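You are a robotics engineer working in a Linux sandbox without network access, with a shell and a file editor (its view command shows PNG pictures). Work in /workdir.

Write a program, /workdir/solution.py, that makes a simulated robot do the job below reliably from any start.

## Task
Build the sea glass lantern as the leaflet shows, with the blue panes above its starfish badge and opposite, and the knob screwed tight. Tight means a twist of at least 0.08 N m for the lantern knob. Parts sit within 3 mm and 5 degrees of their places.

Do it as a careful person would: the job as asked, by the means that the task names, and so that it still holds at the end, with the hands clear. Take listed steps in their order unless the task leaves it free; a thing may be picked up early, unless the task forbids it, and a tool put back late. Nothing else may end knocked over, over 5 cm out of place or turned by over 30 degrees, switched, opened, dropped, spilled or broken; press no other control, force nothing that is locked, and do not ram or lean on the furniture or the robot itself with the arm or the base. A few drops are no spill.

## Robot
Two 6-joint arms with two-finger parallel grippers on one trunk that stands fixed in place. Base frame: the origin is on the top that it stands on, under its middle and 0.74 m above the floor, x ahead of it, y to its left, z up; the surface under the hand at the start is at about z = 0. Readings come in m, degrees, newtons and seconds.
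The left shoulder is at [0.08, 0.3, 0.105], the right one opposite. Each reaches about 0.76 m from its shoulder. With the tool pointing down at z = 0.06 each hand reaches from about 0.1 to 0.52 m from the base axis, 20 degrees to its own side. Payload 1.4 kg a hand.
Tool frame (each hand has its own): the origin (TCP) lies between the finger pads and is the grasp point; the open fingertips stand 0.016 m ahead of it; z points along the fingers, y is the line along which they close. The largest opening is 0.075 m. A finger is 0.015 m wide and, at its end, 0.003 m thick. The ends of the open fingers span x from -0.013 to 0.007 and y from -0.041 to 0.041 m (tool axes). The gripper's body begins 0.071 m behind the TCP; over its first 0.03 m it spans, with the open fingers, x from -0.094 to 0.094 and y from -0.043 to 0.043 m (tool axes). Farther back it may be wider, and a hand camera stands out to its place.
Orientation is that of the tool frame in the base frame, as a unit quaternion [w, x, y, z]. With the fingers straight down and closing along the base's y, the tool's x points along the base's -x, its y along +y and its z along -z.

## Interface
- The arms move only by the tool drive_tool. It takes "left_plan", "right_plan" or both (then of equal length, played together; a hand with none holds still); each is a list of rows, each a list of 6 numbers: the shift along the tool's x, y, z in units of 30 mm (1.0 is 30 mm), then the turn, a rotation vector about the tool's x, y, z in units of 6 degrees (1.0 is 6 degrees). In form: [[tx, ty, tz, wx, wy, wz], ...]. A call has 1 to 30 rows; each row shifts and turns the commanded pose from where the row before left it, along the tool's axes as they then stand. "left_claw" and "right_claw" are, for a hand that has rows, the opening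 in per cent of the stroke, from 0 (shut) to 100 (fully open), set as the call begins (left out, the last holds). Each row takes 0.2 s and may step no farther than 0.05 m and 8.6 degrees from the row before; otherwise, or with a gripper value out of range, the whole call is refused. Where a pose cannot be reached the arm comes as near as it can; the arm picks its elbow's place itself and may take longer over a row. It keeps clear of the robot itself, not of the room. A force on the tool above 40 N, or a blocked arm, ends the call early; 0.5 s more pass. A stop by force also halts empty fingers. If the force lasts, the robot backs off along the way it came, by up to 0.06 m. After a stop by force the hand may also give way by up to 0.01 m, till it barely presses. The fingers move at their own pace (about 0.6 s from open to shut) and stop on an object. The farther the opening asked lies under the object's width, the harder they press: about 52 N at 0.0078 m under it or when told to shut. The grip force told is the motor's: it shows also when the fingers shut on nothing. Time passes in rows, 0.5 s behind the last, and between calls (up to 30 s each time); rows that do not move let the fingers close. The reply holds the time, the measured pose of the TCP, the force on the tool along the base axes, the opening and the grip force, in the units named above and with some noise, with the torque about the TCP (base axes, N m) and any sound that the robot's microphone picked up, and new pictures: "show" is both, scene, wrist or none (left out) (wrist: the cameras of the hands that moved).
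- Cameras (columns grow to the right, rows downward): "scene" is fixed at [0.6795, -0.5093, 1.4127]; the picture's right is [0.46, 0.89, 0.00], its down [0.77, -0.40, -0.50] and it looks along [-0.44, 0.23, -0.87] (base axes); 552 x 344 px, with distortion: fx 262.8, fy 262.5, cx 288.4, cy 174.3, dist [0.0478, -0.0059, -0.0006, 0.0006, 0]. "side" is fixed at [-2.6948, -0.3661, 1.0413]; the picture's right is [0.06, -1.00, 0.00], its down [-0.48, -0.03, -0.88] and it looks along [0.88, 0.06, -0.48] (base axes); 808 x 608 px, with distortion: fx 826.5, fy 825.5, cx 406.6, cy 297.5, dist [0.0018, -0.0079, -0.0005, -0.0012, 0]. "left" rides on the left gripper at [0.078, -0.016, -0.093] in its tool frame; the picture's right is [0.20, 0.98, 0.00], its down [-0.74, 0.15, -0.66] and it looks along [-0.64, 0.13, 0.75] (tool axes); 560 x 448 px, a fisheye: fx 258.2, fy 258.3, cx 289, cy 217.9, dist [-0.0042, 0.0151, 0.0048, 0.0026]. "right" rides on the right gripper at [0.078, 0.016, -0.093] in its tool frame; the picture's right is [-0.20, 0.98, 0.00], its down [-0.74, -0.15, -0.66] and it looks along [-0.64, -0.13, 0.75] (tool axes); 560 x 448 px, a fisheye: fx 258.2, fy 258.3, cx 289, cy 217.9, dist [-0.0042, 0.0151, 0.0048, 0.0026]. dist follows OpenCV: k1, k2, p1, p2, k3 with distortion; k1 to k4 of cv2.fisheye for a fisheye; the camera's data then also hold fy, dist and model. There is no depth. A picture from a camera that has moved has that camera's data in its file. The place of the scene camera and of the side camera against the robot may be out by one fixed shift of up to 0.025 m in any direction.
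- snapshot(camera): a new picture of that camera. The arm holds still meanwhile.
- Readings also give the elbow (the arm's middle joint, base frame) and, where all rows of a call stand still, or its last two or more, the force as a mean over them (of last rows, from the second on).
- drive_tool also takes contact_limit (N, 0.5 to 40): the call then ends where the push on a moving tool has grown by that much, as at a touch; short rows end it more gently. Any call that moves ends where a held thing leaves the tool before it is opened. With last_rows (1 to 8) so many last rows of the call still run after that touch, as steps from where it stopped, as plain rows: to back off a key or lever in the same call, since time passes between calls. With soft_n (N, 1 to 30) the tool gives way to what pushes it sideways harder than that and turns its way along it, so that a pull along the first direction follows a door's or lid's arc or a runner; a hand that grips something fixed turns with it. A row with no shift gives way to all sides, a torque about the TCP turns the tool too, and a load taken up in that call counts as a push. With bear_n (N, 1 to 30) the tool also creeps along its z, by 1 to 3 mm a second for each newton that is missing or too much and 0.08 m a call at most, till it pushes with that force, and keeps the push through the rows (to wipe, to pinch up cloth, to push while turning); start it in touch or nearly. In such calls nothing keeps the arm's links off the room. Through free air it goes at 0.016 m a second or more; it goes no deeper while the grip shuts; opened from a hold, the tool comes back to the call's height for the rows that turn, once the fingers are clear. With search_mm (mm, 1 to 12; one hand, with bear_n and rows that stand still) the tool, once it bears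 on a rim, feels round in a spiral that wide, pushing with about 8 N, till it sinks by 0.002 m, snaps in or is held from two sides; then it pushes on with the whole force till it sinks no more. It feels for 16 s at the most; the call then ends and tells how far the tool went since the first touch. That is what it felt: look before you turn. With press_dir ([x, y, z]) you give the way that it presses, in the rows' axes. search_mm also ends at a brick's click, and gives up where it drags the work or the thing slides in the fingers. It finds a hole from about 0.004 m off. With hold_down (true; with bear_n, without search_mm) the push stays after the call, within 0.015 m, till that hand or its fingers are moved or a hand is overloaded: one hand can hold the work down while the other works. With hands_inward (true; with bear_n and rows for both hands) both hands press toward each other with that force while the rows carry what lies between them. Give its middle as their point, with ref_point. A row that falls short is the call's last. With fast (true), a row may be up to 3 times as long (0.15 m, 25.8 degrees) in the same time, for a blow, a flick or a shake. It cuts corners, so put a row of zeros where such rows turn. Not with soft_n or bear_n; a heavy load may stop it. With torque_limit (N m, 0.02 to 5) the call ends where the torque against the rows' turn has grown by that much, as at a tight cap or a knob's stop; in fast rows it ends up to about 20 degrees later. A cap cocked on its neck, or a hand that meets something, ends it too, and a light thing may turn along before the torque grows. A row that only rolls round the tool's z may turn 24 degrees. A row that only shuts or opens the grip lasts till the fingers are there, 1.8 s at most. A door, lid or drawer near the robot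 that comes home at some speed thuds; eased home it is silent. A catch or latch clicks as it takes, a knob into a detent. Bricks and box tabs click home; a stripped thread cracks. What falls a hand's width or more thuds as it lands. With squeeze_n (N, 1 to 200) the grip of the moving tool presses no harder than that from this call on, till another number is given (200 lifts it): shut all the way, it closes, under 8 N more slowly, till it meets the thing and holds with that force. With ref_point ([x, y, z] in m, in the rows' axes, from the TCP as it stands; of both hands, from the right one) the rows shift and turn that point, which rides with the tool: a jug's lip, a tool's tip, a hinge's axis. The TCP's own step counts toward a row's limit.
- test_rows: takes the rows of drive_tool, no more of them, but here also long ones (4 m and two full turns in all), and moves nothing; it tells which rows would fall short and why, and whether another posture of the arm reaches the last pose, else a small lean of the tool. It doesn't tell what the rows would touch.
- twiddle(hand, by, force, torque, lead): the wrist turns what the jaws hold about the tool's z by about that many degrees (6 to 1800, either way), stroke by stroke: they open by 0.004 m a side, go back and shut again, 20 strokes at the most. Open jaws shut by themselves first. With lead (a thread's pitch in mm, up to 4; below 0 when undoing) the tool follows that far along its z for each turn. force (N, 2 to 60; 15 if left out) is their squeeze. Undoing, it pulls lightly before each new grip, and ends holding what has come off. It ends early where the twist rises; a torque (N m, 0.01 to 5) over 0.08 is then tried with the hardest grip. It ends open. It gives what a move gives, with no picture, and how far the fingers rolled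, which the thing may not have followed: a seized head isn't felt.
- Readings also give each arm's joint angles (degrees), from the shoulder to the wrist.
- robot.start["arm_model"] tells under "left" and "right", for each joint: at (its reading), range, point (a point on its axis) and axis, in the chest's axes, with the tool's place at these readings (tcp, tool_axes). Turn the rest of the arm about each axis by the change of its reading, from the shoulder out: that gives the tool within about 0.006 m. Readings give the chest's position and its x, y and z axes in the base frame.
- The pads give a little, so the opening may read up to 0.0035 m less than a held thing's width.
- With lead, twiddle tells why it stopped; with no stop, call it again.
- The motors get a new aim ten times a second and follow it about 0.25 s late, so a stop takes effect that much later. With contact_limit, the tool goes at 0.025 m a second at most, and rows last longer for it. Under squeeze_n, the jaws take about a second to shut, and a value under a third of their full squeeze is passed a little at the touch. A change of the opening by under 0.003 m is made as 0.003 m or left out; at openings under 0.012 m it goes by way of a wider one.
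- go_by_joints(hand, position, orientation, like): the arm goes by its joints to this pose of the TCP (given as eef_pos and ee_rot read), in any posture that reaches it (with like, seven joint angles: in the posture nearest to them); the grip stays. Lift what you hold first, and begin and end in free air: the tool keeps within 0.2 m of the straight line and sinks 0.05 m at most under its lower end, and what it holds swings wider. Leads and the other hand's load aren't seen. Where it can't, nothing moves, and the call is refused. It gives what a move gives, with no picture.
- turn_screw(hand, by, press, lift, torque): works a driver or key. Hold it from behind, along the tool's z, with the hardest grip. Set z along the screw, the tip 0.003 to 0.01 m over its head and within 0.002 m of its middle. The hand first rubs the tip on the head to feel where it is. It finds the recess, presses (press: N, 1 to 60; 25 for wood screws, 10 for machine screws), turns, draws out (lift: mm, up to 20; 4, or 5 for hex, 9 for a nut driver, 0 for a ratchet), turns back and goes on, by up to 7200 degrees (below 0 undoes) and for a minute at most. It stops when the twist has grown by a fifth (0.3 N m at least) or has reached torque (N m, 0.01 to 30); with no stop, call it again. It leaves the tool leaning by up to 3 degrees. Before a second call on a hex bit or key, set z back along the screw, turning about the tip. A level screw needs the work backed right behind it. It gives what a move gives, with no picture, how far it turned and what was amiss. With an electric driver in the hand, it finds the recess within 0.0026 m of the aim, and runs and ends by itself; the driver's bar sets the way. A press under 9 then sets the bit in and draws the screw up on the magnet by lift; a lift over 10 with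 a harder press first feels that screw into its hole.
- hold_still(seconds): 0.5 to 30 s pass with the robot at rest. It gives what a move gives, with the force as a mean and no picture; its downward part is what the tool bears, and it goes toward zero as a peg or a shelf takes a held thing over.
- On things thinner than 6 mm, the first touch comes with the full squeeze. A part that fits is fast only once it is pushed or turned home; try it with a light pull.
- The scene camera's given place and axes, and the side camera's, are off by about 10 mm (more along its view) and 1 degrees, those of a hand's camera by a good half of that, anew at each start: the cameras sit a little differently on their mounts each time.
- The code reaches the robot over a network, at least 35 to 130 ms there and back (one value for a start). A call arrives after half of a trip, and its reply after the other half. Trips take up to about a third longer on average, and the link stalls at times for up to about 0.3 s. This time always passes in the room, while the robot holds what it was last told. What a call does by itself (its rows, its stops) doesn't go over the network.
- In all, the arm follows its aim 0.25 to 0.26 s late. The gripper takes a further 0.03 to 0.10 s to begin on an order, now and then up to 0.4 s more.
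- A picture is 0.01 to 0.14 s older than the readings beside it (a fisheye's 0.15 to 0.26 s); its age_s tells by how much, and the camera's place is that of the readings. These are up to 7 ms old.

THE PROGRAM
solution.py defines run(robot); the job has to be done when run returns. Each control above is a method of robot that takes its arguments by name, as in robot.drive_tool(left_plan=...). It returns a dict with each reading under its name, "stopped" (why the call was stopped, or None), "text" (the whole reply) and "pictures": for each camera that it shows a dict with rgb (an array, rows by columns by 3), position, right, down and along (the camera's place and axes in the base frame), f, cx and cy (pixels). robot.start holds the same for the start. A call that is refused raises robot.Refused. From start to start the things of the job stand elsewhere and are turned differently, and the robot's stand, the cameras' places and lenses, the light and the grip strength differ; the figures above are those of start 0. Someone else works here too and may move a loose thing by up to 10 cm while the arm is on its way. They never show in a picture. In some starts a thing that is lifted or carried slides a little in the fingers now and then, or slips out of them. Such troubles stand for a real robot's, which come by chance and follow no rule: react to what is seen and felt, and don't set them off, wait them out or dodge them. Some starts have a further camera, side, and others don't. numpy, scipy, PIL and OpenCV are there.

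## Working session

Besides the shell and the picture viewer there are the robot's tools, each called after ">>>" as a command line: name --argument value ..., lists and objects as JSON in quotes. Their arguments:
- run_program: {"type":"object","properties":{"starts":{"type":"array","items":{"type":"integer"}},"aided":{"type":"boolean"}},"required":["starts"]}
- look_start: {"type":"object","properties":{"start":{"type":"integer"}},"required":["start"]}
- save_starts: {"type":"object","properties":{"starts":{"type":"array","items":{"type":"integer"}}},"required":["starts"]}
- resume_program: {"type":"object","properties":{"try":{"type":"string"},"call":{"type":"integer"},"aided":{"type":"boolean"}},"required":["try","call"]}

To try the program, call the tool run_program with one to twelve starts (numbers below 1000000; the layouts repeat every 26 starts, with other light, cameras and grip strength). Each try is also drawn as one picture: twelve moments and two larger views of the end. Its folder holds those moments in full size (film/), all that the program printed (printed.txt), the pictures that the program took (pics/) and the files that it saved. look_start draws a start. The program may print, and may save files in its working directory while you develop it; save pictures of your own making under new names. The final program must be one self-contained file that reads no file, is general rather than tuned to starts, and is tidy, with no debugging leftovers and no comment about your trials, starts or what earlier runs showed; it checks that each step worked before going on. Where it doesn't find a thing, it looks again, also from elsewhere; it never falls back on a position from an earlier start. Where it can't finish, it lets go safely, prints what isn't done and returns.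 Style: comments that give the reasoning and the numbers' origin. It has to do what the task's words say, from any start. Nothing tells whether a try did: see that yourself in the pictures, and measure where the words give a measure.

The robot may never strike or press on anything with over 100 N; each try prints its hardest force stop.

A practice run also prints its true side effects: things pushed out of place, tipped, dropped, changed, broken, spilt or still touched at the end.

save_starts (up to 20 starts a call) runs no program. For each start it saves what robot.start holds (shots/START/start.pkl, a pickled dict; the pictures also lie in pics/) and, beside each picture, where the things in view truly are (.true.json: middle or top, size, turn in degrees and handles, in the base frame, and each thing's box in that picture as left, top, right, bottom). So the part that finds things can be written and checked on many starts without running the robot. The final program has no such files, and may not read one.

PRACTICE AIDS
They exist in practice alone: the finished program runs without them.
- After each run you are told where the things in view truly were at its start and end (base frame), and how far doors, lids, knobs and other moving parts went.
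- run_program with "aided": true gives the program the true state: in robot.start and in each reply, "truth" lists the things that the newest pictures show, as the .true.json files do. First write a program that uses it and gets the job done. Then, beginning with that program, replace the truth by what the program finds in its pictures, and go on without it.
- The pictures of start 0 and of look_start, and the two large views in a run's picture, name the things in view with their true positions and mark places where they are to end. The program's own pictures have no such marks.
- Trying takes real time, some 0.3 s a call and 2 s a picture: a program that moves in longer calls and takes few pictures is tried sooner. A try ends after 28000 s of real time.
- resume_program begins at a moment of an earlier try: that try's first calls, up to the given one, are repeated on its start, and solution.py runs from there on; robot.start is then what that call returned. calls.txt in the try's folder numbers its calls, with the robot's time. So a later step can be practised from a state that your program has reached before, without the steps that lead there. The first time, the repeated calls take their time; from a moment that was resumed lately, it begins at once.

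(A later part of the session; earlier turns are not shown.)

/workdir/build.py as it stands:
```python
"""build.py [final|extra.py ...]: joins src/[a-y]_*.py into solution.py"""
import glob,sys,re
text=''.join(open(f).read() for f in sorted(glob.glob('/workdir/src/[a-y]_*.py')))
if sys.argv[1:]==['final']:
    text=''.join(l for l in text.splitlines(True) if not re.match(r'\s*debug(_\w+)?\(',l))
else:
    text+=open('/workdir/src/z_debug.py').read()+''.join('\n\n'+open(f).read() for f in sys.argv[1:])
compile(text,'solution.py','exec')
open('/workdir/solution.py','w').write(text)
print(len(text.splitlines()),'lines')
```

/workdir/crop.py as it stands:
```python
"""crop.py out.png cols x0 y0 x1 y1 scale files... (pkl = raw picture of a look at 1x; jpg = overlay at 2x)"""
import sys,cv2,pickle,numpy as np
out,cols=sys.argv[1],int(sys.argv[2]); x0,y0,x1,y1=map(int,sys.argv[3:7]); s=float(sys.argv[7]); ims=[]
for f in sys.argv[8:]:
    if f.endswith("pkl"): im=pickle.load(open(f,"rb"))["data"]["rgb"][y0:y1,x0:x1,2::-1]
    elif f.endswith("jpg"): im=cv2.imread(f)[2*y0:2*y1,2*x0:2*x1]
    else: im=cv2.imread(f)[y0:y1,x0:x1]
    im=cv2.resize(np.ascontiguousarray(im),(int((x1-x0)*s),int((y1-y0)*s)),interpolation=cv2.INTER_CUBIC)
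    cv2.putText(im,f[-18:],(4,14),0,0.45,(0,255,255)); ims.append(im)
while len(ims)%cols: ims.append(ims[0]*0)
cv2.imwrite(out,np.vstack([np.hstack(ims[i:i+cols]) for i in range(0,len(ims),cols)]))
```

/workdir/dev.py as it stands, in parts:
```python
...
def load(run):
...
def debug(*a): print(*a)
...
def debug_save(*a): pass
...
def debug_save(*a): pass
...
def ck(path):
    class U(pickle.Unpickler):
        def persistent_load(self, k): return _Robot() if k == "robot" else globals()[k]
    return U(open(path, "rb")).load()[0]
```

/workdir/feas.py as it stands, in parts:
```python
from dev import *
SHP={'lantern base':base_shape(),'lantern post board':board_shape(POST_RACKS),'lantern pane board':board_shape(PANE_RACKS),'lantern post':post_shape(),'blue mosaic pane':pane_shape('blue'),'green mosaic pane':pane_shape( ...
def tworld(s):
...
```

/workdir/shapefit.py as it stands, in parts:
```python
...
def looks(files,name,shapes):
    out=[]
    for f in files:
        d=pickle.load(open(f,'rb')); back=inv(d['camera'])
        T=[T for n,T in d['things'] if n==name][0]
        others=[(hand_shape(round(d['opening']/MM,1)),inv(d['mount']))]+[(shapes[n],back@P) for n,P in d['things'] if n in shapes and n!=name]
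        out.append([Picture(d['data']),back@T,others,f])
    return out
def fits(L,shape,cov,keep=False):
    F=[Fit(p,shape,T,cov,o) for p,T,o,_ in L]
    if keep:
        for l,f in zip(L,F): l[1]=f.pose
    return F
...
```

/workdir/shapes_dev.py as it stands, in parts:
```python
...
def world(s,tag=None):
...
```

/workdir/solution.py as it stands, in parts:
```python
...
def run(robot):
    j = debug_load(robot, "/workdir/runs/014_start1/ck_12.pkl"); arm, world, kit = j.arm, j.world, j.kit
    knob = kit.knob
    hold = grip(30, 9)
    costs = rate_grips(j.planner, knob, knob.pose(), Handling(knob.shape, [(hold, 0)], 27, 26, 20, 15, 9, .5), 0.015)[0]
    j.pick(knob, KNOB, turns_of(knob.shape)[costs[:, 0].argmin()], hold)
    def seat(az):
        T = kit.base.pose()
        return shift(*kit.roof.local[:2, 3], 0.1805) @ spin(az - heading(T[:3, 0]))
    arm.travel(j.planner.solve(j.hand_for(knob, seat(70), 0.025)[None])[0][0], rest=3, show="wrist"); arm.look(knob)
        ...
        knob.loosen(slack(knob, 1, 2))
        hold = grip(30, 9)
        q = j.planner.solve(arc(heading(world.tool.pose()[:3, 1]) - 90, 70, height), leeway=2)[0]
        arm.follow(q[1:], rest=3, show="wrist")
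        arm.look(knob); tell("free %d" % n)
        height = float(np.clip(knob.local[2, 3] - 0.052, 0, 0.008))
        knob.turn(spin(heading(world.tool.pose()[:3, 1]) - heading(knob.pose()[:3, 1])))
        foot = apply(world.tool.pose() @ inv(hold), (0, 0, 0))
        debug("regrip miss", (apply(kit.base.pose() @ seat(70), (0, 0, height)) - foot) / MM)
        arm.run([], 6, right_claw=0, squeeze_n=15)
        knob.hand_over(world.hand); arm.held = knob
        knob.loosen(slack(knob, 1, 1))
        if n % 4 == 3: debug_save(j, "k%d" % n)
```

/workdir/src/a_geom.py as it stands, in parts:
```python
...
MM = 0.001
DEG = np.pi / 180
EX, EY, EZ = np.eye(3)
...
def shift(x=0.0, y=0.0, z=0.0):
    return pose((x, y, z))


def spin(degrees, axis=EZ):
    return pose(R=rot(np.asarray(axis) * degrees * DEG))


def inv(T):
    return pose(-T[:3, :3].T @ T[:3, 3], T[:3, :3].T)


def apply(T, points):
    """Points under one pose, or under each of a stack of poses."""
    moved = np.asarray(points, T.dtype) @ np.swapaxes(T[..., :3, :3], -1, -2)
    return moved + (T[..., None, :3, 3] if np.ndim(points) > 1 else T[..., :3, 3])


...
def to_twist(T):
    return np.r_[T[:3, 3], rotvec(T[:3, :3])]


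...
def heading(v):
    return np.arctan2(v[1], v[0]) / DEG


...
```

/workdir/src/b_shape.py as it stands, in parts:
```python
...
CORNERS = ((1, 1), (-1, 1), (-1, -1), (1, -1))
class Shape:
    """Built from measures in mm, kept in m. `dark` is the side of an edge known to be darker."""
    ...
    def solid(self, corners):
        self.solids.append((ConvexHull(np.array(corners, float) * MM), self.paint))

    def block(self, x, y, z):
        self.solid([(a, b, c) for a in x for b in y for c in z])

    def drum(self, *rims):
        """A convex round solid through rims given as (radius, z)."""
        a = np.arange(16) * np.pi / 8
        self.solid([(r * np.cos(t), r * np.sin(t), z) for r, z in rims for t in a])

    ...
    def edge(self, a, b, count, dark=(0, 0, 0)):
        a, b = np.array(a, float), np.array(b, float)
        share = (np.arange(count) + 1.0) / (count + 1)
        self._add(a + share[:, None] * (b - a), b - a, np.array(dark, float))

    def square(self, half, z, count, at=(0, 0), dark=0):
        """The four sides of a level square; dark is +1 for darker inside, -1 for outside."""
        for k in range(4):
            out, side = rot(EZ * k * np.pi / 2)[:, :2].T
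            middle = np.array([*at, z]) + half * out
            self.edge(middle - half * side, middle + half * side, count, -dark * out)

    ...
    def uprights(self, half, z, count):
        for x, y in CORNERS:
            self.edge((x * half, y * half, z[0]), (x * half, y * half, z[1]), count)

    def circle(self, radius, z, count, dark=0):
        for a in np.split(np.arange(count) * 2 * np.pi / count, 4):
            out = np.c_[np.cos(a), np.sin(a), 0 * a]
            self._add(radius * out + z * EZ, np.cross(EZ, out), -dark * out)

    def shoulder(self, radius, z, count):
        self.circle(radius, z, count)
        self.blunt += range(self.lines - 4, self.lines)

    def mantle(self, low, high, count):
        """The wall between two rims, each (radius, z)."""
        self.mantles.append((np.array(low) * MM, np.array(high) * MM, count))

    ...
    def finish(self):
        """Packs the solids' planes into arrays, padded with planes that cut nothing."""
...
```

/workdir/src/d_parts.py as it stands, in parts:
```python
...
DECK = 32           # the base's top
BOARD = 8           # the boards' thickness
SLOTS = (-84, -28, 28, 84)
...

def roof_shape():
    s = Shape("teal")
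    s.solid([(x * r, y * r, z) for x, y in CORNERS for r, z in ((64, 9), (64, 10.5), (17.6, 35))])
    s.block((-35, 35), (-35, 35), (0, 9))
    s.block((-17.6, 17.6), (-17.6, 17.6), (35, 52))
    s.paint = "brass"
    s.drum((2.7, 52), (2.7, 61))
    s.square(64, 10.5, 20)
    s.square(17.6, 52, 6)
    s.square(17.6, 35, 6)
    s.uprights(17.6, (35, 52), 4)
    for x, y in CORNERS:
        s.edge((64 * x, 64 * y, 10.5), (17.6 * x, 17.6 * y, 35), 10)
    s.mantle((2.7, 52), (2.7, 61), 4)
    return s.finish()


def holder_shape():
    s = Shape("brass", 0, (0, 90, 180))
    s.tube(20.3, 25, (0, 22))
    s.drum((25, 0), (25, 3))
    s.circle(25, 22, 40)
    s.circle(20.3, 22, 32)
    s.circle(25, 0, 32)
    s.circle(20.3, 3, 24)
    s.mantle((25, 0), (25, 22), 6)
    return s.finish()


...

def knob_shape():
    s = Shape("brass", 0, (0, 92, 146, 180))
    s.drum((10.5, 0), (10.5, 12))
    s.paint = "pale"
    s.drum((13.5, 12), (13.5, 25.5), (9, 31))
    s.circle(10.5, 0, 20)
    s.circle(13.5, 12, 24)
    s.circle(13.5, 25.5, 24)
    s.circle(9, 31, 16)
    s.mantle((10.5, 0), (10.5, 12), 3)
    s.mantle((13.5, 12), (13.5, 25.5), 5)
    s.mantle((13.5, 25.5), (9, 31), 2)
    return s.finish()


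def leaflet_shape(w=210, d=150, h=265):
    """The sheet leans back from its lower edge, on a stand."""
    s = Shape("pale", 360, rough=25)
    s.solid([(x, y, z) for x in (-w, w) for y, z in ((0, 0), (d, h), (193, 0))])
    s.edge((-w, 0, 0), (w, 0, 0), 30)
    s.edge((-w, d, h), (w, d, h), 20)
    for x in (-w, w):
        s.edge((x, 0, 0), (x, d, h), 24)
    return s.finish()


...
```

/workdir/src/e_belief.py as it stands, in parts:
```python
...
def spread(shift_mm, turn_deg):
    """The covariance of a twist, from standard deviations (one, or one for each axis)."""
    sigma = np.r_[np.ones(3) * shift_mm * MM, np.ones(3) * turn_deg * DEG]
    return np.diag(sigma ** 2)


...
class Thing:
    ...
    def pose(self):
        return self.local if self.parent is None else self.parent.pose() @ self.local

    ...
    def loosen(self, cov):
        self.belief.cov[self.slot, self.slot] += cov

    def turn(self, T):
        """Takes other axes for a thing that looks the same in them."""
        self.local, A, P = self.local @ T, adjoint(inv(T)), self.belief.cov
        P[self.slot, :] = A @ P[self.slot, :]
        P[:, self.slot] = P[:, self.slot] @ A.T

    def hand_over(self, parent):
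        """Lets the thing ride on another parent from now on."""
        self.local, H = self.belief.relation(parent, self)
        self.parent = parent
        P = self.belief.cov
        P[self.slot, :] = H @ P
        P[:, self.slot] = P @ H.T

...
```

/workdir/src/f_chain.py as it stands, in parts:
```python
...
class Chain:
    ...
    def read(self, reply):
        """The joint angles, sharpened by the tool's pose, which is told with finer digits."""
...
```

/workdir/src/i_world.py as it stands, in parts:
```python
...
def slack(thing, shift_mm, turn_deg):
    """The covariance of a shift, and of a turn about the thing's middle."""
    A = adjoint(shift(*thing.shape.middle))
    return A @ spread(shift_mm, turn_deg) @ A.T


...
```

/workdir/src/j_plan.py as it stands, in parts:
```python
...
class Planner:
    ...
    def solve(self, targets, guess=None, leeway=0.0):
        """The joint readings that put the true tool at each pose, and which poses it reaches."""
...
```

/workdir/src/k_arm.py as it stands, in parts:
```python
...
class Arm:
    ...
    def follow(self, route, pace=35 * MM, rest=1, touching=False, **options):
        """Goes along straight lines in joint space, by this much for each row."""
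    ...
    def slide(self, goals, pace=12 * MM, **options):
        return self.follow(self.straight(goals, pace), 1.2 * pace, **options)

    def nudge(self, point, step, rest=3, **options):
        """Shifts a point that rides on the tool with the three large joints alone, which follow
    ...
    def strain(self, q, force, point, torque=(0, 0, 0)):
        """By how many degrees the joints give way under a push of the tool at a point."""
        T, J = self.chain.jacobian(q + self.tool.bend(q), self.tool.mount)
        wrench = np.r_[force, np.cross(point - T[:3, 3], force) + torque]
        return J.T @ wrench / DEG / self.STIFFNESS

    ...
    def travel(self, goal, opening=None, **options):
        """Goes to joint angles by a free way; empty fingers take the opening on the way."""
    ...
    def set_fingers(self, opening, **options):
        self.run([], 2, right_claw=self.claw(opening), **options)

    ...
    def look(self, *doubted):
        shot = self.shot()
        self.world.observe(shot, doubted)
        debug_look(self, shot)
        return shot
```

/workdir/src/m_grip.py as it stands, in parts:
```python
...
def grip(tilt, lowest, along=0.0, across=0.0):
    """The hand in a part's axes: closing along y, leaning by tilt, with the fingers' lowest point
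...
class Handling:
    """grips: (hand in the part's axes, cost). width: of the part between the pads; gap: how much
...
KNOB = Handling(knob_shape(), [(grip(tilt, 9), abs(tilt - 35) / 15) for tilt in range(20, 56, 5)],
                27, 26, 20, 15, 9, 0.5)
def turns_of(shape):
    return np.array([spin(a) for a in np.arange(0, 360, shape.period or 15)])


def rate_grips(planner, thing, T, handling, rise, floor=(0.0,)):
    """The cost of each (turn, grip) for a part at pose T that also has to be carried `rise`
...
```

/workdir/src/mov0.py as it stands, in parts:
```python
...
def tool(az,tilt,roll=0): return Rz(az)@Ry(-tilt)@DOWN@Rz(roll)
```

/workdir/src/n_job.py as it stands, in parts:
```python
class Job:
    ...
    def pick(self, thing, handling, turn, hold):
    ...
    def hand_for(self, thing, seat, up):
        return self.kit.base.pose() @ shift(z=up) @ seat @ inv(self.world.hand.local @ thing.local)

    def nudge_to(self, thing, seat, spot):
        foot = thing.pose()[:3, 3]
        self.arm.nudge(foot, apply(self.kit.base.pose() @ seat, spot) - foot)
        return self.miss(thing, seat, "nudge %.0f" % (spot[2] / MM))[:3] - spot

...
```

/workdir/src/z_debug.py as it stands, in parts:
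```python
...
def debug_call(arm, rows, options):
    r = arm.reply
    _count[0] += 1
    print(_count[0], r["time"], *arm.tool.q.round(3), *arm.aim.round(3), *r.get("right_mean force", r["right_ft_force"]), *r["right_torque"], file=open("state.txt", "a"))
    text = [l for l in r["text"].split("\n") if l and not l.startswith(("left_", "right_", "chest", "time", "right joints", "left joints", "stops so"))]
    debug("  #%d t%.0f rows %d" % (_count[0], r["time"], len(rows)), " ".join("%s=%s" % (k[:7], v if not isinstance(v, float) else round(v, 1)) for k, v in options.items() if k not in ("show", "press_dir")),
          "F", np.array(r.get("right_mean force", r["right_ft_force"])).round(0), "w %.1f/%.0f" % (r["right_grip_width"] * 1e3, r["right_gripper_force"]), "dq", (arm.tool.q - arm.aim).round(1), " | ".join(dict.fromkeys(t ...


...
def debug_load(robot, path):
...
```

View /workdir/v/a.png

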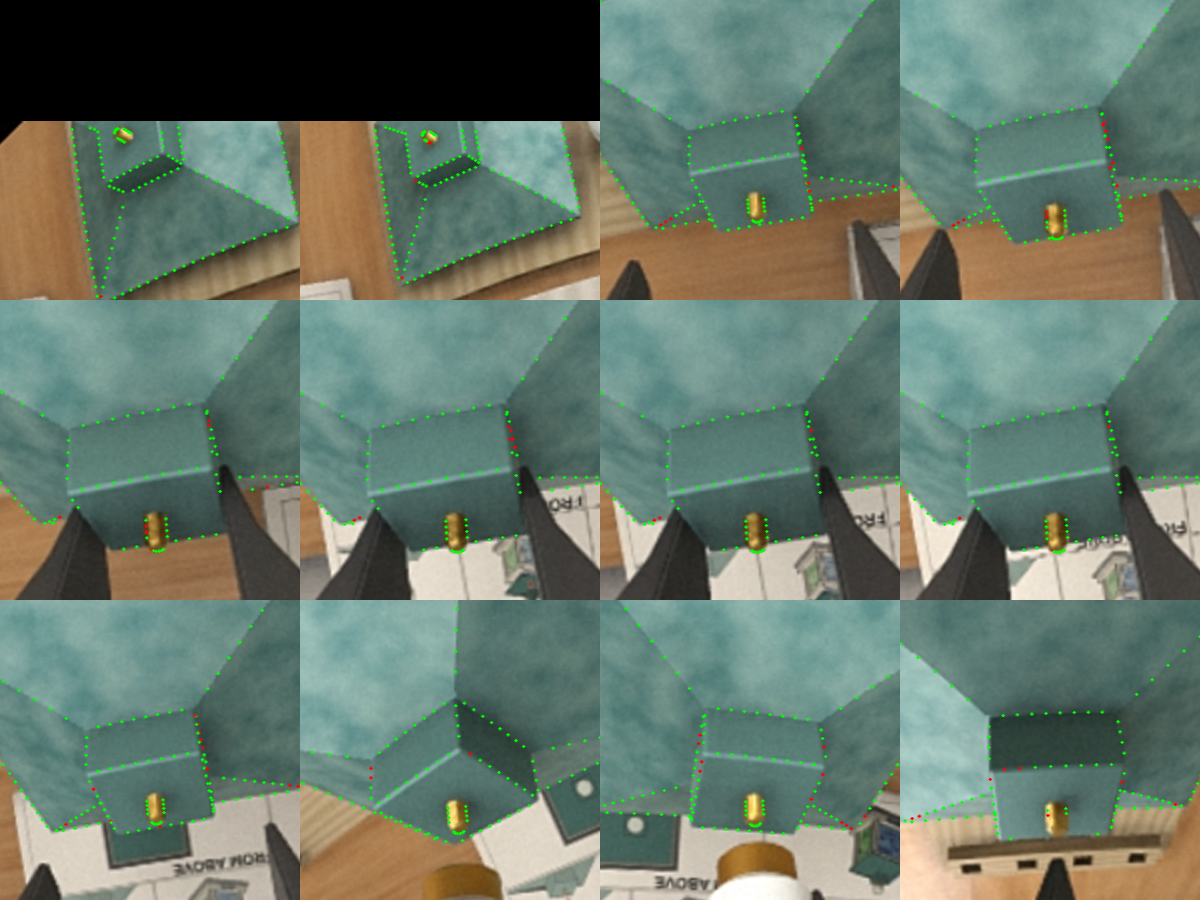

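```bash
cd /workdir; python - <<'E'
p='src/d_parts.py'; s=open(p).read()
a=s.index("def roof_shape"); b=s.index("def holder_shape")
s=s[:a]+'''def roof_shape():
    s = Shape("teal")
    s.solid([(x * r, y * r, z) for x, y in CORNERS for r, z in ((64, 8), (64, 11), (19.1, 31.6))])
    s.block((-35, 35), (-35, 35), (0, 8))
    s.block((-17.9, 17.9), (-17.9, 17.9), (31.6, CAP))
    s.paint = "brass"
    s.drum((2.7, CAP), (2.7, 59.5), (1.5, 61))
    s.square(64, 11, 20)
    s.square(17.9, CAP, 8)
    s.square(17.9, 31.6, 8)
    s.uprights(17.9, (31.6, CAP), 4)
    for x, y in CORNERS:
        s.edge((64 * x, 64 * y, 11), (19.1 * x, 19.1 * y, 31.6), 10)
    s.mantle((2.7, CAP), (2.7, 59.5), 4)
    s.shoulder(1.5, 61, 12)
    return s.finish()


'''+s[b:]
a=s.index("def knob_shape"); b=s.index("def leaflet_shape")
s=s[:a]+'''def knob_shape():
    s = Shape("brass", 0, (0, 92, 146, 180))
    s.drum((11, 0), (11, 10))
    s.paint = "pale"
    s.drum((11.2, 10), (13.95, 12.2), (13.95, 25.8), (6, 31))
    s.circle(11, 0, 32)
    s.circle(11.2, 10, 32, dark=-1)
    for rim in ((13.95, 12.2), (13.95, 25.8), (6, 31)):
        s.shoulder(*rim, 28)
    s.mantle((11, 0), (11, 10), 4)
    s.mantle((13.95, 12.2), (13.95, 25.8), 5)
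    s.mantle((13.95, 25.8), (6, 31), 3)
    return s.finish()


'''+s[b:]
s=s.replace("BOARD = 8 ","CAP = 51            # the top of the roof's cap, on which the knob comes to sit\nBOARD = 8 ")
open(p,'w').write(s)
E
cat > exp/x6.py <<'E'
def run(robot):
    j = debug_load(robot, "/workdir/runs/014_start1/ck_12.pkl"); arm, world, kit = j.arm, j.world, j.kit
    for t in world.things: t.shape.blunt = []
    world.hand.shape.blunt = []
    knob, roof = kit.knob, kit.roof
    knob.shape, roof.shape = knob_shape(), roof_shape()
    knob.loosen(slack(knob, 1.5, .3)); roof.loosen(slack(roof, 1, .3))
    hold = grip(30, 9)
    costs = rate_grips(j.planner, knob, knob.pose(), Handling(knob.shape, [(hold, 0)], 27, 26, 20, 15, 9, .5), 0.015)[0]
    j.pick(knob, KNOB, turns_of(knob.shape)[costs[:, 0].argmin()], hold)
    def seat(az):
        T = kit.base.pose()
        return shift(*apply(roof.local, (0, 0, CAP * MM))) @ spin(az - heading(T[:3, 0]))
    def tell(tag):
        t = {x["name"]: x for x in arm.reply.get("truth") or []}
        debug("TT", tag, *[(t["lantern " + n].get("centre"), t["lantern " + n].get("yaw"), t["lantern " + n].get("tilt")) for n in ("knob", "roof", "base") if "lantern " + n in t], "Tq", arm.reply["right_torque"], "rel", (to_twist(inv(roof.pose() @ shift(z=CAP * MM)) @ knob.pose()) / np.repeat([MM, DEG], 3)).round(1), "roof", (to_twist(roof.local) / np.repeat([MM, DEG], 3)).round(1))
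        return t["lantern knob"]["centre"][2]
    def see(tag):
        roof.loosen(slack(roof, np.array([1, 1, .2]), np.array([.3, .3, 1])))
        arm.look(); return tell(tag)
    arm.travel(j.planner.solve(j.hand_for(knob, seat(70), 0.025)[None])[0][0], rest=3, show="wrist"); arm.look(knob)
    arm.slide(j.hand_for(knob, seat(70), 0.015), 4 * MM, rest=3, show="wrist"); arm.look(knob); s = seat(70)
    for _ in range(3):
        if np.abs(j.nudge_to(knob, s, np.r_[0, 0, 0.012])[:2]).max() < 0.6 * MM: break
    j.nudge_to(knob, s, np.r_[0, 0, 0.007])
    z = see("landed")
    height = 0.0075
    def arc(a, b, up, force):
        s = kit.base.pose() @ shift(z=up) @ seat(0)
        q = j.planner.solve(np.array([s @ spin(az) @ hold for az in np.linspace(a, b, int(abs(a - b) / 5) + 1)]), leeway=2)[0]
        return [p + arm.strain(p, -force * EZ, s[:3, 3]) for p in q]
    for n in range(8):
        hold = inv(world.hand.local @ knob.local)
        stopped = arm.follow(arc(70, -30, height, 3), rest=3, touching=True, torque_limit=0.15, show="wrist")
        z = see("end %d %s" % (n, stopped))
        if z > 0.2045: return
        arm.follow(arc(-30, -30, height, 0), rest=3, touching=True)
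        knob.hand_over(roof); arm.held = None
        arm.set_fingers(0.040)
        knob.loosen(slack(knob, 1, 2))
        hold = grip(30, 9)
        arm.follow(arc(-30, 70, height, 0), rest=3, show="wrist")
        z = see("free %d" % n)
        if z < 0.18: return
        height = float(np.clip(knob.local[2, 3] - CAP * MM, 0, 0.008))
        knob.turn(spin(heading(world.tool.pose()[:3, 1]) - heading(knob.pose()[:3, 1])))
        foot = apply(world.tool.pose() @ inv(hold), (0, 0, 0))
        debug("regrip miss", (apply(kit.base.pose() @ seat(70), (0, 0, height)) - foot) / MM)
        arm.run([], 6, right_claw=0, squeeze_n=15)
        knob.hand_over(world.hand); arm.held = knob
        knob.loosen(slack(knob, .7, 1))
        debug_save(j, "k%d" % n)
E
python build.py exp/x6.py
```

```text
2030 lines
```

>>> resume_program --try "014_start1" --call 216 --aided true

```text
start 1: the program ran to its end; ended at 568 s after 13 calls; force stops 0; side effects: lantern knob is still touched; picture: runs/016_start1/film.png
truly, at the start (base frame, m): lantern post middle [0.587, -0.454, 0.069], turned -45.0 degrees; lantern post middle [0.626, -0.414, 0.069], turned -45.0 degrees; lantern post middle [0.666, -0.375, 0.069], turned -45.0 degrees; lantern post middle [0.706, -0.335, 0.069], turned -45.0 degrees; blue mosaic pane middle [0.255, 0.122, 0.055], turned -44.0 degrees; green mosaic pane middle [0.138, 0.001, 0.055], turned -44.0 degrees; green mosaic pane middle [0.216, 0.081, 0.055], turned -44.0 degrees; blue mosaic pane middle [0.177, 0.041, 0.055], turned -44.0 degrees; brass candle holder middle [0.213, -0.059, 0.019], turned -44.0 degrees; battery candle middle [0.265, -0.11, 0.037], turned -44.0 degrees; lantern top frame middle [0.322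, 0.002, 0.013], turned -44.0 degrees; lantern roof middle [0.576, -0.265, 0.039], turned -45.0 degrees; lantern knob middle [0.5, -0.325, 0.024], turned -1.0 degrees; lantern base middle [0.398, -0.175, 0.019], turned -45.0 degrees; lantern post board middle [0.578, -0.327, 0.012], turned -45.0 degrees; lantern pane board middle [0.249, 0.01, 0.011], turned -44.0 degrees
truly, at the end (base frame, m): lantern post middle [0.33, -0.175, 0.075], turned 45.0 degrees; lantern post middle [0.399, -0.243, 0.075], turned 45.0 degrees; lantern post middle [0.398, -0.107, 0.075], turned 45.0 degrees; lantern post middle [0.466, -0.175, 0.075], turned 45.0 degrees; blue mosaic pane middle [0.364, -0.208, 0.079], turned 136.0 degrees; green mosaic pane middle [0.433, -0.208, 0.079], turned -135.0 degrees; green mosaic pane middle [0.364, -0.14, 0.079], turned -135.0 degrees; blue mosaic pane middle [0.513, -0.108, 0.002], turned 45.0 degrees; lantern top frame middle [0.399, -0.174, 0.132], turned 135.0 degrees; lantern roof middle [0.398, -0.174, 0.159], turned -45.0 degrees; lantern knob middle [0.397, -0.17, 0.205], turned -34.0 degrees; lantern base middle [0.398, -0.175, 0.019], turned -45.0 degrees; lantern leaflet middle [0.556, 0.06, 0.133], turned -45.0 degrees; lantern pane board middle [0.25, 0.01, 0.011], turned -44.0 degrees; lantern post board middle [0.58, -0.326, 0.012], turned -45.0 degrees
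```

```bash
cd /workdir; grep -vE "^   L" runs/016_start1/log.txt | cut -c1-260 | sed 's/sd.*//' | sed -n '10,$p' | grep -vE "right_c|rows [0-9] "
```

```text
in hand [-2.89 -0.58 -2.13  0.61  0.14  0.25] opening 0.0262
  #222 t552 rows 27  F [-3. -0. -3.] w 26.2/16 dq [-0.1 -0.2  0.2 -0.6  0.8  0.5] 
ST nudge 12 [ 1.  -2.  12.2  0.5  0.  -0.2] 
ST nudge 12 [-0.4  0.8 11.1  0.7  0.2 -0.1] 
ST nudge 12 [-0.3 -0.1 12.5  0.6  0.1 -0.2] 
ST nudge 7 [-0.6  0.4  7.7  1.3  0.6 -0.2] 
TT landed ([0.397, -0.175, 0.205], 66.0, 1) ([0.398, -0.174, 0.159], -45.0, 0) ([0.398, -0.175, 0.019], -45.0, 0) Tq [-0.07, 0.03, -0.01] rel [ 0.6  0.7  9.   1.1  0.6 24.8] roof [  0.1  -0.5 129.3  -0.2  -0.   89.8]
  #229 t568 rows 24 torque_=0.1 F [-1.  1.  6.] w 26.2/16 dq [-0.  -0.5  0.1 -1.7 -0.1 -0.3] 
TT end 0 None ([0.397, -0.17, 0.205], -34.0, 0) ([0.398, -0.174, 0.159], -45.0, 0) ([0.398, -0.175, 0.019], -45.0, 0) Tq [-0.04, 0.04, 0.06] rel [  2.7   1.5   9.2   0.6  -1.  -75.3] roof [  0.3  -0.1 129.2  -0.2   0.1  89.9]
```

```bash
cd /workdir; for s in 1 2; do awk '/===== knob/{f=1} f' runs/014_start$s/log.txt | sed 's/sd.*//' | awk '/^  #/{F=$0; sub(/.*F /,"",F); sub(/ w .*/,"",F)} /^TRIAL/{printf "\n%s ",$0} /^ST nudge (7|3)/{ $1="";$2="";$3=""; printf "%s F%s |",$0,F}' | tr -s ' '; done; echo; grep -E "^  #22[5-9]" runs/016_start1/log.txt; python crop.py v/a.png 3 220 90 330 230 4 runs/016_start1/L098.jpg runs/016_start1/L099.jpg runs/016_start1/L100.jpg
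```

```text
TRIAL (0, 0) [ 0.5 -0.6 8.8 -0. 1. -0.2] F[-2. -1. 1.] | [ 3.4 0.8 7.9 -0. 0.7 -0. ] F[-3. -1. 11.] |
TRIAL (0, 0) [-0.2 -0.3 8.1 0.1 1.3 -0.2] F[-1. 0. -0.] | [ 1.1 0.7 7. 0.2 1.4 -0.1] F[-2. -1. 4.] |
TRIAL (1, 0) [0.8 0. 7.8 0.1 1.4 0. ] F[-1. 1. 2.] | [2.9 0.2 7. 0.2 1.3 0. ] F[-2. -0. 9.] |
TRIAL (-1, 0) [-0.8 0.3 8.1 -0. 1.2 0.1] F[-2. -1. -2.] | [ 1.9 0.7 7.6 -0. 0.9 0. ] F[-4. -2. 5.] |
TRIAL (0, 1) [0.9 0.5 7.3 0. 1.6 0. ] F[-1. -0. 1.] | [2.2 1.9 6.9 0.1 1.4 0.1] F[-2. -1. 5.] |
TRIAL (0, -1) [ 1. -1.6 7.6 0.1 1.3 0.1] F[-3. -0. -1.] | [ 1.7 -1. 6.9 0.1 1.3 0.2] F[-1. -0. 5.] |
TRIAL (1, 1) [ 0.9 0.3 8. -0.1 1.1 -0.1] F[1. 0. 3.] | [ 3.7 2.6 7.3 -0.1 1.1 0.1] F[-4. -3. 8.] |
TRIAL (-1, -1) [ 0.1 -1.1 8.1 0. 1. -0. ] F[-3. -0. -2.] | [ 1.3 0.2 7.5 -0. 0.8 0.1] F[-4. -1. 4.] |
TRIAL (1, -1) [ 1. -0.9 8.8 0.1 1.4 -0. ] F[-1. 0. -1.] | [ 4.2 -0.3 7.5 0.1 1.5 0. ] F[-5. -1. 5.] |
TRIAL (-1, 1) [-0.7 1.3 7.5 -0. 1.1 -0.2] F[-2. -1. -3.] | [ 0.6 1.6 7.1 -0. 1. -0.2] F[-2. -1. 3.] |
TRIAL (0, 0) [ 0.8 0.4 9.8 0.1 0.4 -0.1] F[-2. -1. 8.] | [ 2.6 -0.2 8.9 0.1 0.4 -0.2] F[-5. -2. 16.] |
TRIAL (0, 0) [ 0. -0.6 9.5 0.1 1.1 -0.4] F[1. 1. 7.] | [ 2.5 0.6 8.4 0.1 1. -0.3] F[-7. -2. 12.] |
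TRIAL (1, 0) [ 1.5 1.5 9.2 -0.2 1.6 0. ] F[-3. -2. 6.] | [ 2.7 -0.2 8.4 -0.1 1.8 -0.3] F[-7. -2. 11.] |
TRIAL (-1, 0) [-0.6 0. 8.9 -0. 1.4 -0.2] F[-2. -0. 2.] | [ 0.9 1.3 8.4 -0.1 1.4 -0. ] F[-4. -2. 6.] |
TRIAL (0, 1) [-0. 2.3 9.4 -0. 1.6 0.1] F[-1. -1. 3.] | [ 1.8 0.7 8.2 -0. 1.6 -0.2] F[-4. -1. 13.] |
TRIAL (0, -1) [ 0.3 -2.1 9.2 0.2 1.3 -0.2] F[-0. 2. 6.] | [3.4 0.2 8.8 0.2 1.4 0.1] F[-6. -2. 8.] |
TRIAL (1, 1) [ 2.1 0.7 9.4 -0.4 1.8 -0.3] F[-5. -2. 1.] | [ 2.7 1.8 8.4 -0.4 1.6 -0.2] F[-3. -1. 13.] |
TRIAL (-1, -1) [-0.6 -0.6 9.7 -0.1 1.5 0. ] F[-2. -1. -0.] | [ 1.1 -1.6 8.4 -0. 1.6 -0.1] F[-4. 0. 11.] |
TRIAL (1, -1) [ 2.4 -2.4 9.6 -0.1 1.8 -0.5] F[-6. -1. 0.] | [ 3. -0.8 8.4 -0. 1.9 -0.1] F[-5. -1. 11.] |
TRIAL (-1, 1) [-1.4 1. 8.8 -0.2 1.5 0.1] F[1. 1. 4.] | [ 1. 1. 8.1 -0.2 1.4 0. ] F[-4. -1. 10.] |
  #225 t558 rows 5  F [ 2.  0. -0.] w 26.2/17 dq [-0.   0.4 -0.4 -0.1  0.1 -0.2] 
  #226 t559 rows 4  F [ 0.  0. -1.] w 26.2/16 dq [-0.1  0.1 -0.3 -0.1  0.  -0.2] 
  #227 t561 rows 6  F [-0. -0.  3.] w 26.2/16 dq [-0.1 -0.  -0.4 -0.1  0.1 -0.2] 
  #228 t562 rows 1  F [2. 0. 5.] w 26.2/16 dq [-0.1 -0.  -0.4 -0.1  0.1 -0.2] 
  #229 t568 rows 24 torque_=0.1 F [-1.  1.  6.] w 26.2/16 dq [-0.  -0.5  0.1 -1.7 -0.1 -0.3] 
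```

View /workdir/v/a.png

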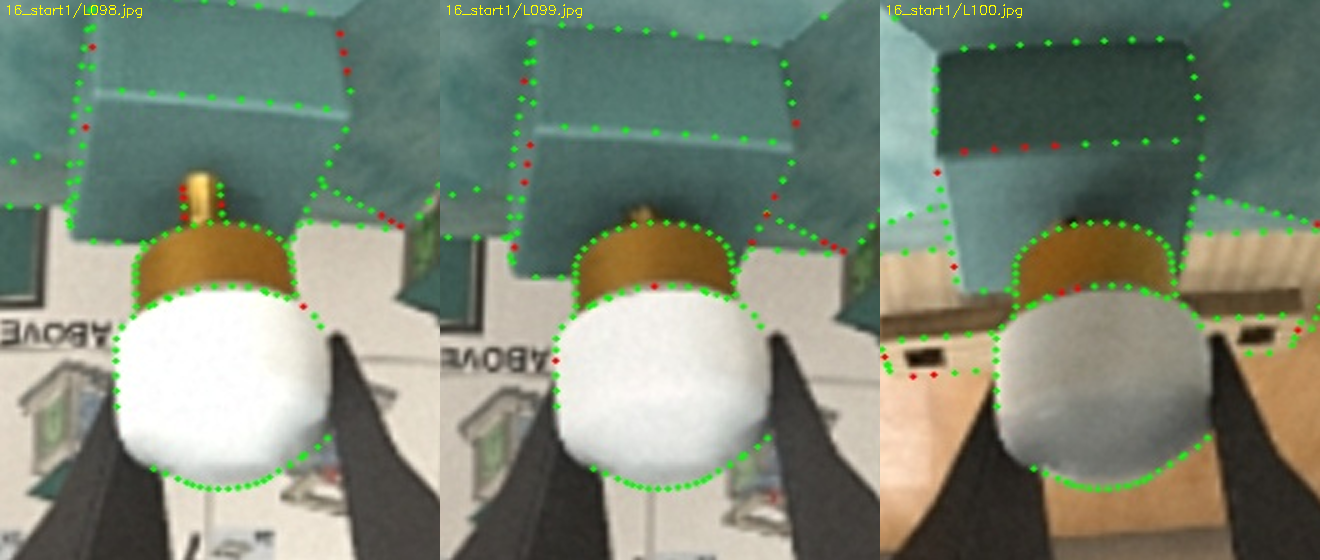

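```bash
cd /workdir; python - <<'E'
s=open('exp/x6.py').read()
a=s.index("    for _ in range(3):\n        if np.abs")
s=s[:a]+'''    for off in ((0, 0), (1, 0), (2, 0), (3, 0), (-1, 0), (-2, 0), (0, 1), (0, -1), (0, 2), (0, -2), (0, 0)):
        debug("TRIAL", off)
        off = np.array(off) * MM
        s = seat(70)
        for _ in range(4):
            if np.abs(j.nudge_to(knob, s, np.r_[off, 0.012])).max() < 0.6 * MM: break
        j.nudge_to(knob, s, np.r_[off, 0.007])
        see("landed")
        arm.nudge(knob.pose()[:3, 3], -2.5 * MM * EZ, show="wrist")
        see("pushed")
        j.nudge_to(knob, s, np.r_[off, 0.016])
        see("up")
'''
s=s.replace('''"Tq", arm.reply["right_torque"], "rel", (to_twist(inv(roof.pose() @ shift(z=CAP * MM)) @ knob.pose()) / np.repeat([MM, DEG], 3)).round(1), "roof", (to_twist(roof.local) / np.repeat([MM, DEG], 3)).round(1))''',
'''"F", arm.reply.get("right_mean force", arm.reply["right_ft_force"]), "rel", (to_twist(inv(kit.base.pose() @ seat(70)) @ knob.pose()) / np.repeat([MM, DEG], 3)).round(1)[:5])''').replace('for n in ("knob", "roof", "base")','for n in ("knob", "roof")').replace(', t["lantern " + n].get("yaw"), t["lantern " + n].get("tilt"))',')')
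open('exp/x7.py','w').write(s)
E
python build.py exp/x7.py
```

```text
2012 lines
```

>>> resume_program --try "014_start1" --call 216 --aided true

```text
start 1: the program ran to its end; ended at 679 s after 93 calls; force stops 0; side effects: lantern knob is still touched; picture: runs/017_start1/film.png
truly, at the start (base frame, m): lantern post middle [0.587, -0.454, 0.069], turned -45.0 degrees; lantern post middle [0.626, -0.414, 0.069], turned -45.0 degrees; lantern post middle [0.666, -0.375, 0.069], turned -45.0 degrees; lantern post middle [0.706, -0.335, 0.069], turned -45.0 degrees; blue mosaic pane middle [0.255, 0.122, 0.055], turned -44.0 degrees; green mosaic pane middle [0.138, 0.001, 0.055], turned -44.0 degrees; green mosaic pane middle [0.216, 0.081, 0.055], turned -44.0 degrees; blue mosaic pane middle [0.177, 0.041, 0.055], turned -44.0 degrees; brass candle holder middle [0.213, -0.059, 0.019], turned -44.0 degrees; battery candle middle [0.265, -0.11, 0.037], turned -44.0 degrees; lantern top frame middle [0.322, 0.002, 0.013], turned -44.0 degrees; lantern roof middle [0.576, -0.265, 0.039], turned -45.0 degrees; lantern knob middle [0.5, -0.325, 0.024], turned -1.0 degrees; lantern base middle [0.398, -0.175, 0.019], turned -45.0 degrees; lantern post board middle [0.578, -0.327, 0.012], turned -45.0 degrees; lantern pane board middle [0.249, 0.01, 0.011], turned -44.0 degrees
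truly, at the end (base frame, m): lantern post middle [0.33, -0.176, 0.075], turned 45.0 degrees; lantern post middle [0.398, -0.244, 0.075], turned 45.0 degrees; lantern post middle [0.399, -0.108, 0.076], turned 45.0 degrees; lantern post middle [0.466, -0.177, 0.076], turned 45.0 degrees; blue mosaic pane middle [0.364, -0.21, 0.079], turned 135.0 degrees; green mosaic pane middle [0.432, -0.211, 0.08], turned -135.0 degrees; green mosaic pane middle [0.365, -0.142, 0.079], turned -135.0 degrees; blue mosaic pane middle [0.513, -0.108, 0.002], turned 45.0 degrees; lantern top frame middle [0.399, -0.179, 0.133], turned 134.0 degrees; lantern roof middle [0.399, -0.181, 0.165], turned -46.0 degrees; lantern knob middle [0.399, -0.182, 0.208], turned 63.0 degrees; lantern base middle [0.398, -0.175, 0.019], turned -45.0 degrees; lantern leaflet middle [0.556, 0.06, 0.133], turned -45.0 degrees; lantern pane board middle [0.25, 0.01, 0.011], turned -44.0 degrees; lantern post board middle [0.58, -0.326, 0.012], turned -45.0 degrees
```

```bash
cd /workdir; grep -E "^(TT|TRIAL)" runs/017_start1/log.txt | tr -s ' ' | tr -d '[],' | cut -c1-200
```

```text
TRIAL (0 0)
TT landed 0.396 -0.175 0.205 0.398 -0.174 0.159 F 0.23 -0.22 6.42 rel -0.3 0.8 9.3 1.1 0.4
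TT pushed 0.397 -0.174 0.206 0.399 -0.173 0.159 F -3.92 -1.24 6.96 rel -0.1 0.8 9.3 1.4 0.3
TT up 0.397 -0.174 0.207 0.398 -0.174 0.159 F -1.07 -0.06 -2.91 rel  0.9 0. 11.5 1.1 0. 
TRIAL (1 0)
TT landed 0.397 -0.174 0.206 0.399 -0.173 0.159 F -4.12 -0.36 2.5 rel 0.3 1.3 9.2 1.6 0.1
TT pushed 0.397 -0.174 0.205 0.399 -0.173 0.159 F -1.85 -0.91 8.4 rel 0.4 1.3 9.2 1.6 0. 
TT up 0.397 -0.174 0.206 0.398 -0.174 0.159 F -0.03 -0.05 -1.97 rel  1. 0.8 10.9 1.3 -0.1
TRIAL (2 0)
TT landed 0.399 -0.174 0.203 0.398 -0.173 0.16 F -3.77 -0.32 -2.93 rel  1.8 -0.3 6.9 1.8 0.2
TT pushed 0.399 -0.173 0.203 0.399 -0.173 0.16 F -4.13 -0.39 0.3 rel  1.9 -0.3 6.6 1.8 0.2
TT up 0.398 -0.174 0.208 0.398 -0.174 0.165 F 1.37 0.04 -2.71 rel  1.2 1. 12.8 1. -0.4
TRIAL (3 0)
TT landed 0.4 -0.173 0.203 0.4 -0.173 0.16 F -3.21 -0.38 -2.24 rel  1.8 -0.3 6.8 1.8 0.3
TT pushed 0.4 -0.173 0.203 0.4 -0.173 0.16 F -1.51 -0.74 3.85 rel  1.8 -0.3 6.8 2. 0.4
TT up 0.399 -0.173 0.209 0.399 -0.173 0.165 F 3.18 -0.03 -0.84 rel  1.4 1.3 13.2 1.1 -0.2
TRIAL (-1 0)
TT landed 0.399 -0.174 0.203 0.399 -0.174 0.16 F -4.52 -0.28 -2.98 rel  1.7 -0.3 7. 2.1 0.3
TT pushed 0.399 -0.174 0.203 0.399 -0.174 0.159 F 0.55 -0.09 7.99 rel  2. -0.1 6.4 2.1 0.3
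TT up 0.397 -0.175 0.21 0.398 -0.174 0.166 F 2.27 0.51 -0.79 rel  0.4 0.8 14.2 1.2 -0.3
TRIAL (-2 0)
TT landed 0.399 -0.177 0.203 0.399 -0.177 0.159 F 3.04 1.44 4.32 rel  1.6 -0.1 6.8 2.1 0.1
TT pushed 0.399 -0.176 0.203 0.398 -0.176 0.159 F -0.79 0.73 4.94 rel  1.9 -0.2 6.5 2.1 -0. 
TT up 0.397 -0.177 0.209 0.397 -0.177 0.166 F 4.82 1.03 1.62 rel  0.6 1.3 13.6 1.2 -0.6
TRIAL (0 1)
TT landed 0.397 -0.178 0.203 0.397 -0.177 0.16 F -4.39 -0.26 -5.06 rel  1.7 -0.1 6.8 2.1 -0.1
TT pushed 0.398 -0.177 0.203 0.398 -0.177 0.159 F 2.34 0.78 5.48 rel  2.2 -0.2 6.4 2. -0.5
TT up 0.396 -0.177 0.211 0.397 -0.177 0.167 F 2.28 0.05 -0.93 rel  1.5 1.8 15.2 0.8 -1.3
TRIAL (0 -1)
TT landed 0.398 -0.179 0.203 0.398 -0.179 0.16 F 0.93 1.39 2.64 rel  1.9 -0.1 6.8 1.9 -0.8
TT pushed 0.399 -0.177 0.203 0.399 -0.177 0.16 F -0.25 0.46 4.6 rel  2.4 -0.1 6.4 1.9 -1.1
TT up 0.399 -0.179 0.209 0.4 -0.179 0.166 F -0.44 0.51 -3.23 rel  1.1 -0.2 13.6 1.2 -1.7
TRIAL (0 2)
TT landed 0.397 -0.179 0.203 0.397 -0.179 0.16 F -2.89 0.3 -1.9 rel  2. 0.1 6.9 1.6 -1.6
TT pushed 0.399 -0.178 0.203 0.399 -0.177 0.16 F -1.32 0.55 2.8 rel  2.6 -0.2 6.5 1.7 -1.9
TT up 0.397 -0.178 0.208 0.398 -0.178 0.165 F 3.7 1.2 -0.2 rel  1.5 0.8 12.8 0.9 -2.5
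TRIAL (0 -2)
TT landed 0.4 -0.18 0.204 0.4 -0.18 0.16 F -4.45 1.05 -2.7 rel  2.1 -0.4 7. 2.2 -2.3
TT pushed 0.4 -0.179 0.203 0.4 -0.179 0.16 F 0.89 1.38 4.3 rel  2.5 -0.3 6.6 2.3 -2.6
TT up 0.399 -0.181 0.208 0.399 -0.18 0.165 F -0.04 1.36 -4.27 rel  0.9 0.3 12.4 1.8 -3.2
TRIAL (0 0)
TT landed 0.4 -0.18 0.204 0.4 -0.18 0.161 F 1.7 1.41 2.78 rel  2.5 -0.4 6.9 2.8 -3.8
TT pushed 0.401 -0.18 0.204 0.401 -0.179 0.16 F -2.8 0.87 1.93 rel  2.9 -0.4 6.7 2.7 -4. 
TT up 0.399 -0.182 0.208 0.399 -0.181 0.165 F 4.51 1.21 0.92 rel -2.6 0.1 11.1 2.3 -4.5
```

```bash
cd /workdir
cat > t13.py <<'E'
exec(open('/workdir/shapefit.py').read())
files=['runs/017_start1/L%03d.pkl'%k for k in (105,106,108,109,111,112,114)]
K=looks(files,'knob',{}); R=looks(files,'roof',{'knob':knob_shape()})
for _ in range(2):
  fk=fits(K,knob_shape(),spread(3,2),True); fr=fits(R,roof_shape(),spread(3,2),True)
for a,b,f in zip(fk,fr,files):
    d=pickle.load(open(f,'rb')); C=d['camera']; th=dict(d['things']); S=spin(70)
    stud=apply(C@b.pose,(0,0,CAP*MM)); foot=(C@a.pose)[:3,3]
    print(S[:3,:3].T@(foot-stud)/MM, 'knob free-est',S[:3,:3].T@(foot-th['knob'][:3,3])/MM,'roof free-est',S[:3,:3].T@(stud-apply(th['roof'],(0,0,CAP*MM)))/MM,round(a.match,2),round(b.match,2))
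E
python t13.py
```

```text
[ 1.884 -0.25   6.717] knob free-est [ 0.074 -0.037 -0.125] roof free-est [ 0.008 -0.063  0.013] 0.95 0.89
[ 1.913 -0.334  6.658] knob free-est [ 0.117 -0.043 -0.115] roof free-est [ 0.135 -0.005 -0.178] 0.97 0.89
[ 1.763 -0.301  6.751] knob free-est [ 0.034 -0.052 -0.083] roof free-est [ 0.026 -0.021 -0.016] 0.94 0.89
[ 1.894 -0.258  6.803] knob free-est [ 0.141 -0.064 -0.05 ] roof free-est [ 0.033 -0.06  -0.046] 0.98 0.9
[ 1.933 -0.337  6.746] knob free-est [ 0.153 -0.043 -0.076] roof free-est [-0.126  0.037  0.143] 0.97 0.89
[ 1.929 -0.296  6.737] knob free-est [ 0.124 -0.199  0.041] roof free-est [ 0.184 -0.004 -0.321] 0.97 0.88
[ 1.974 -0.318  6.6  ] knob free-est [ 0.231 -0.212 -0.096] roof free-est [-0.125 -0.015  0.062] 0.98 0.88
```

```bash
cd /workdir; python - <<'E'
p='src/d_parts.py'; s=open(p).read()
a=s.index("def knob_shape"); b=s.index("def leaflet_shape")
s=s[:a]+'''def knob_shape():
    s = Shape("brass", 0, (0, 92, 146, 180))
    collar, body = [(10.85, 0), (10.85, 9.85)], [(13.75, 12), (13.75, 25.4), (5.9, 30.55)]
    s.drum(*collar)
    s.paint = "pale"
    s.drum((11, 9.85), *body)
    s.circle(*collar[0], 32)
    s.circle(11, 9.85, 32, dark=-1)
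    for rim in body:
        s.shoulder(*rim, 28)
    s.mantle(*collar, 4)
    s.mantle(*body[:2], 5)
    s.mantle(*body[1:], 3)
    return s.finish()


'''+s[b:]
open(p,'w').write(s)
s=open('exp/x6.py').read()
a=s.index("    for _ in range(3):\n        if np.abs"); b=s.index("    height = 0.0075")
s=s[:a]+'''    for off in ((0, 0), (1.5, 0), (-1.5, 0), (0, 1.5), (0, -1.5)):
        off = np.array(off) * MM
        s = seat(70)
        for _ in range(4):
            if np.abs(j.nudge_to(knob, s, np.r_[off, 0.012])).max() < 0.6 * MM: break
        j.nudge_to(knob, s, np.r_[off, 0.007])
        if see("landed") < 0.2045: break
        arm.slide(j.hand_for(knob, seat(70), 0.015), 4 * MM, rest=3, touching=True)
    else: return
    debug_save(j, "on")
'''+s[b:]
s=s.replace("for n in range(8):","for n in range(12):").replace("arc(70, -30, height, 3)","arc(70, -30, height, 1.5)").replace("        arm.follow(arc(-30, -30, height, 0), rest=3, touching=True)\n","")
open('exp/x6.py','w').write(s)
E
python build.py exp/x6.py
```

```text
2036 lines
```

>>> resume_program --try "014_start1" --call 216 --aided true

```text
start 1: the program ran to its end; ended at 763 s after 60 calls; force stops 0; side effects: lantern knob is still touched; picture: runs/018_start1/film.png
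truly, at the start (base frame, m): lantern post middle [0.587, -0.454, 0.069], turned -45.0 degrees; lantern post middle [0.626, -0.414, 0.069], turned -45.0 degrees; lantern post middle [0.666, -0.375, 0.069], turned -45.0 degrees; lantern post middle [0.706, -0.335, 0.069], turned -45.0 degrees; blue mosaic pane middle [0.255, 0.122, 0.055], turned -44.0 degrees; green mosaic pane middle [0.138, 0.001, 0.055], turned -44.0 degrees; green mosaic pane middle [0.216, 0.081, 0.055], turned -44.0 degrees; blue mosaic pane middle [0.177, 0.041, 0.055], turned -44.0 degrees; brass candle holder middle [0.213, -0.059, 0.019], turned -44.0 degrees; battery candle middle [0.265, -0.11, 0.037], turned -44.0 degrees; lantern top frame middle [0.322, 0.002, 0.013], turned -44.0 degrees; lantern roof middle [0.576, -0.265, 0.039], turned -45.0 degrees; lantern knob middle [0.5, -0.325, 0.024], turned -1.0 degrees; lantern base middle [0.398, -0.175, 0.019], turned -45.0 degrees; lantern post board middle [0.578, -0.327, 0.012], turned -45.0 degrees; lantern pane board middle [0.249, 0.01, 0.011], turned -44.0 degrees
truly, at the end (base frame, m): lantern post middle [0.33, -0.175, 0.075], turned 45.0 degrees; lantern post middle [0.398, -0.243, 0.075], turned 45.0 degrees; lantern post middle [0.398, -0.107, 0.075], turned 45.0 degrees; lantern post middle [0.466, -0.174, 0.075], turned 45.0 degrees; blue mosaic pane middle [0.364, -0.209, 0.079], turned 135.0 degrees; green mosaic pane middle [0.432, -0.209, 0.079], turned -135.0 degrees; green mosaic pane middle [0.364, -0.141, 0.079], turned -135.0 degrees; blue mosaic pane middle [0.513, -0.108, 0.002], turned 45.0 degrees; lantern top frame middle [0.398, -0.175, 0.132], turned 134.0 degrees; lantern roof middle [0.398,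 -0.175, 0.16], turned -46.0 degrees; lantern knob middle [0.398, -0.175, 0.2], turned -48.0 degrees; lantern base middle [0.398, -0.175, 0.019], turned -45.0 degrees; lantern leaflet middle [0.556, 0.06, 0.133], turned -45.0 degrees; lantern pane board middle [0.25, 0.01, 0.011], turned -44.0 degrees; lantern post board middle [0.58, -0.326, 0.012], turned -45.0 degrees
```

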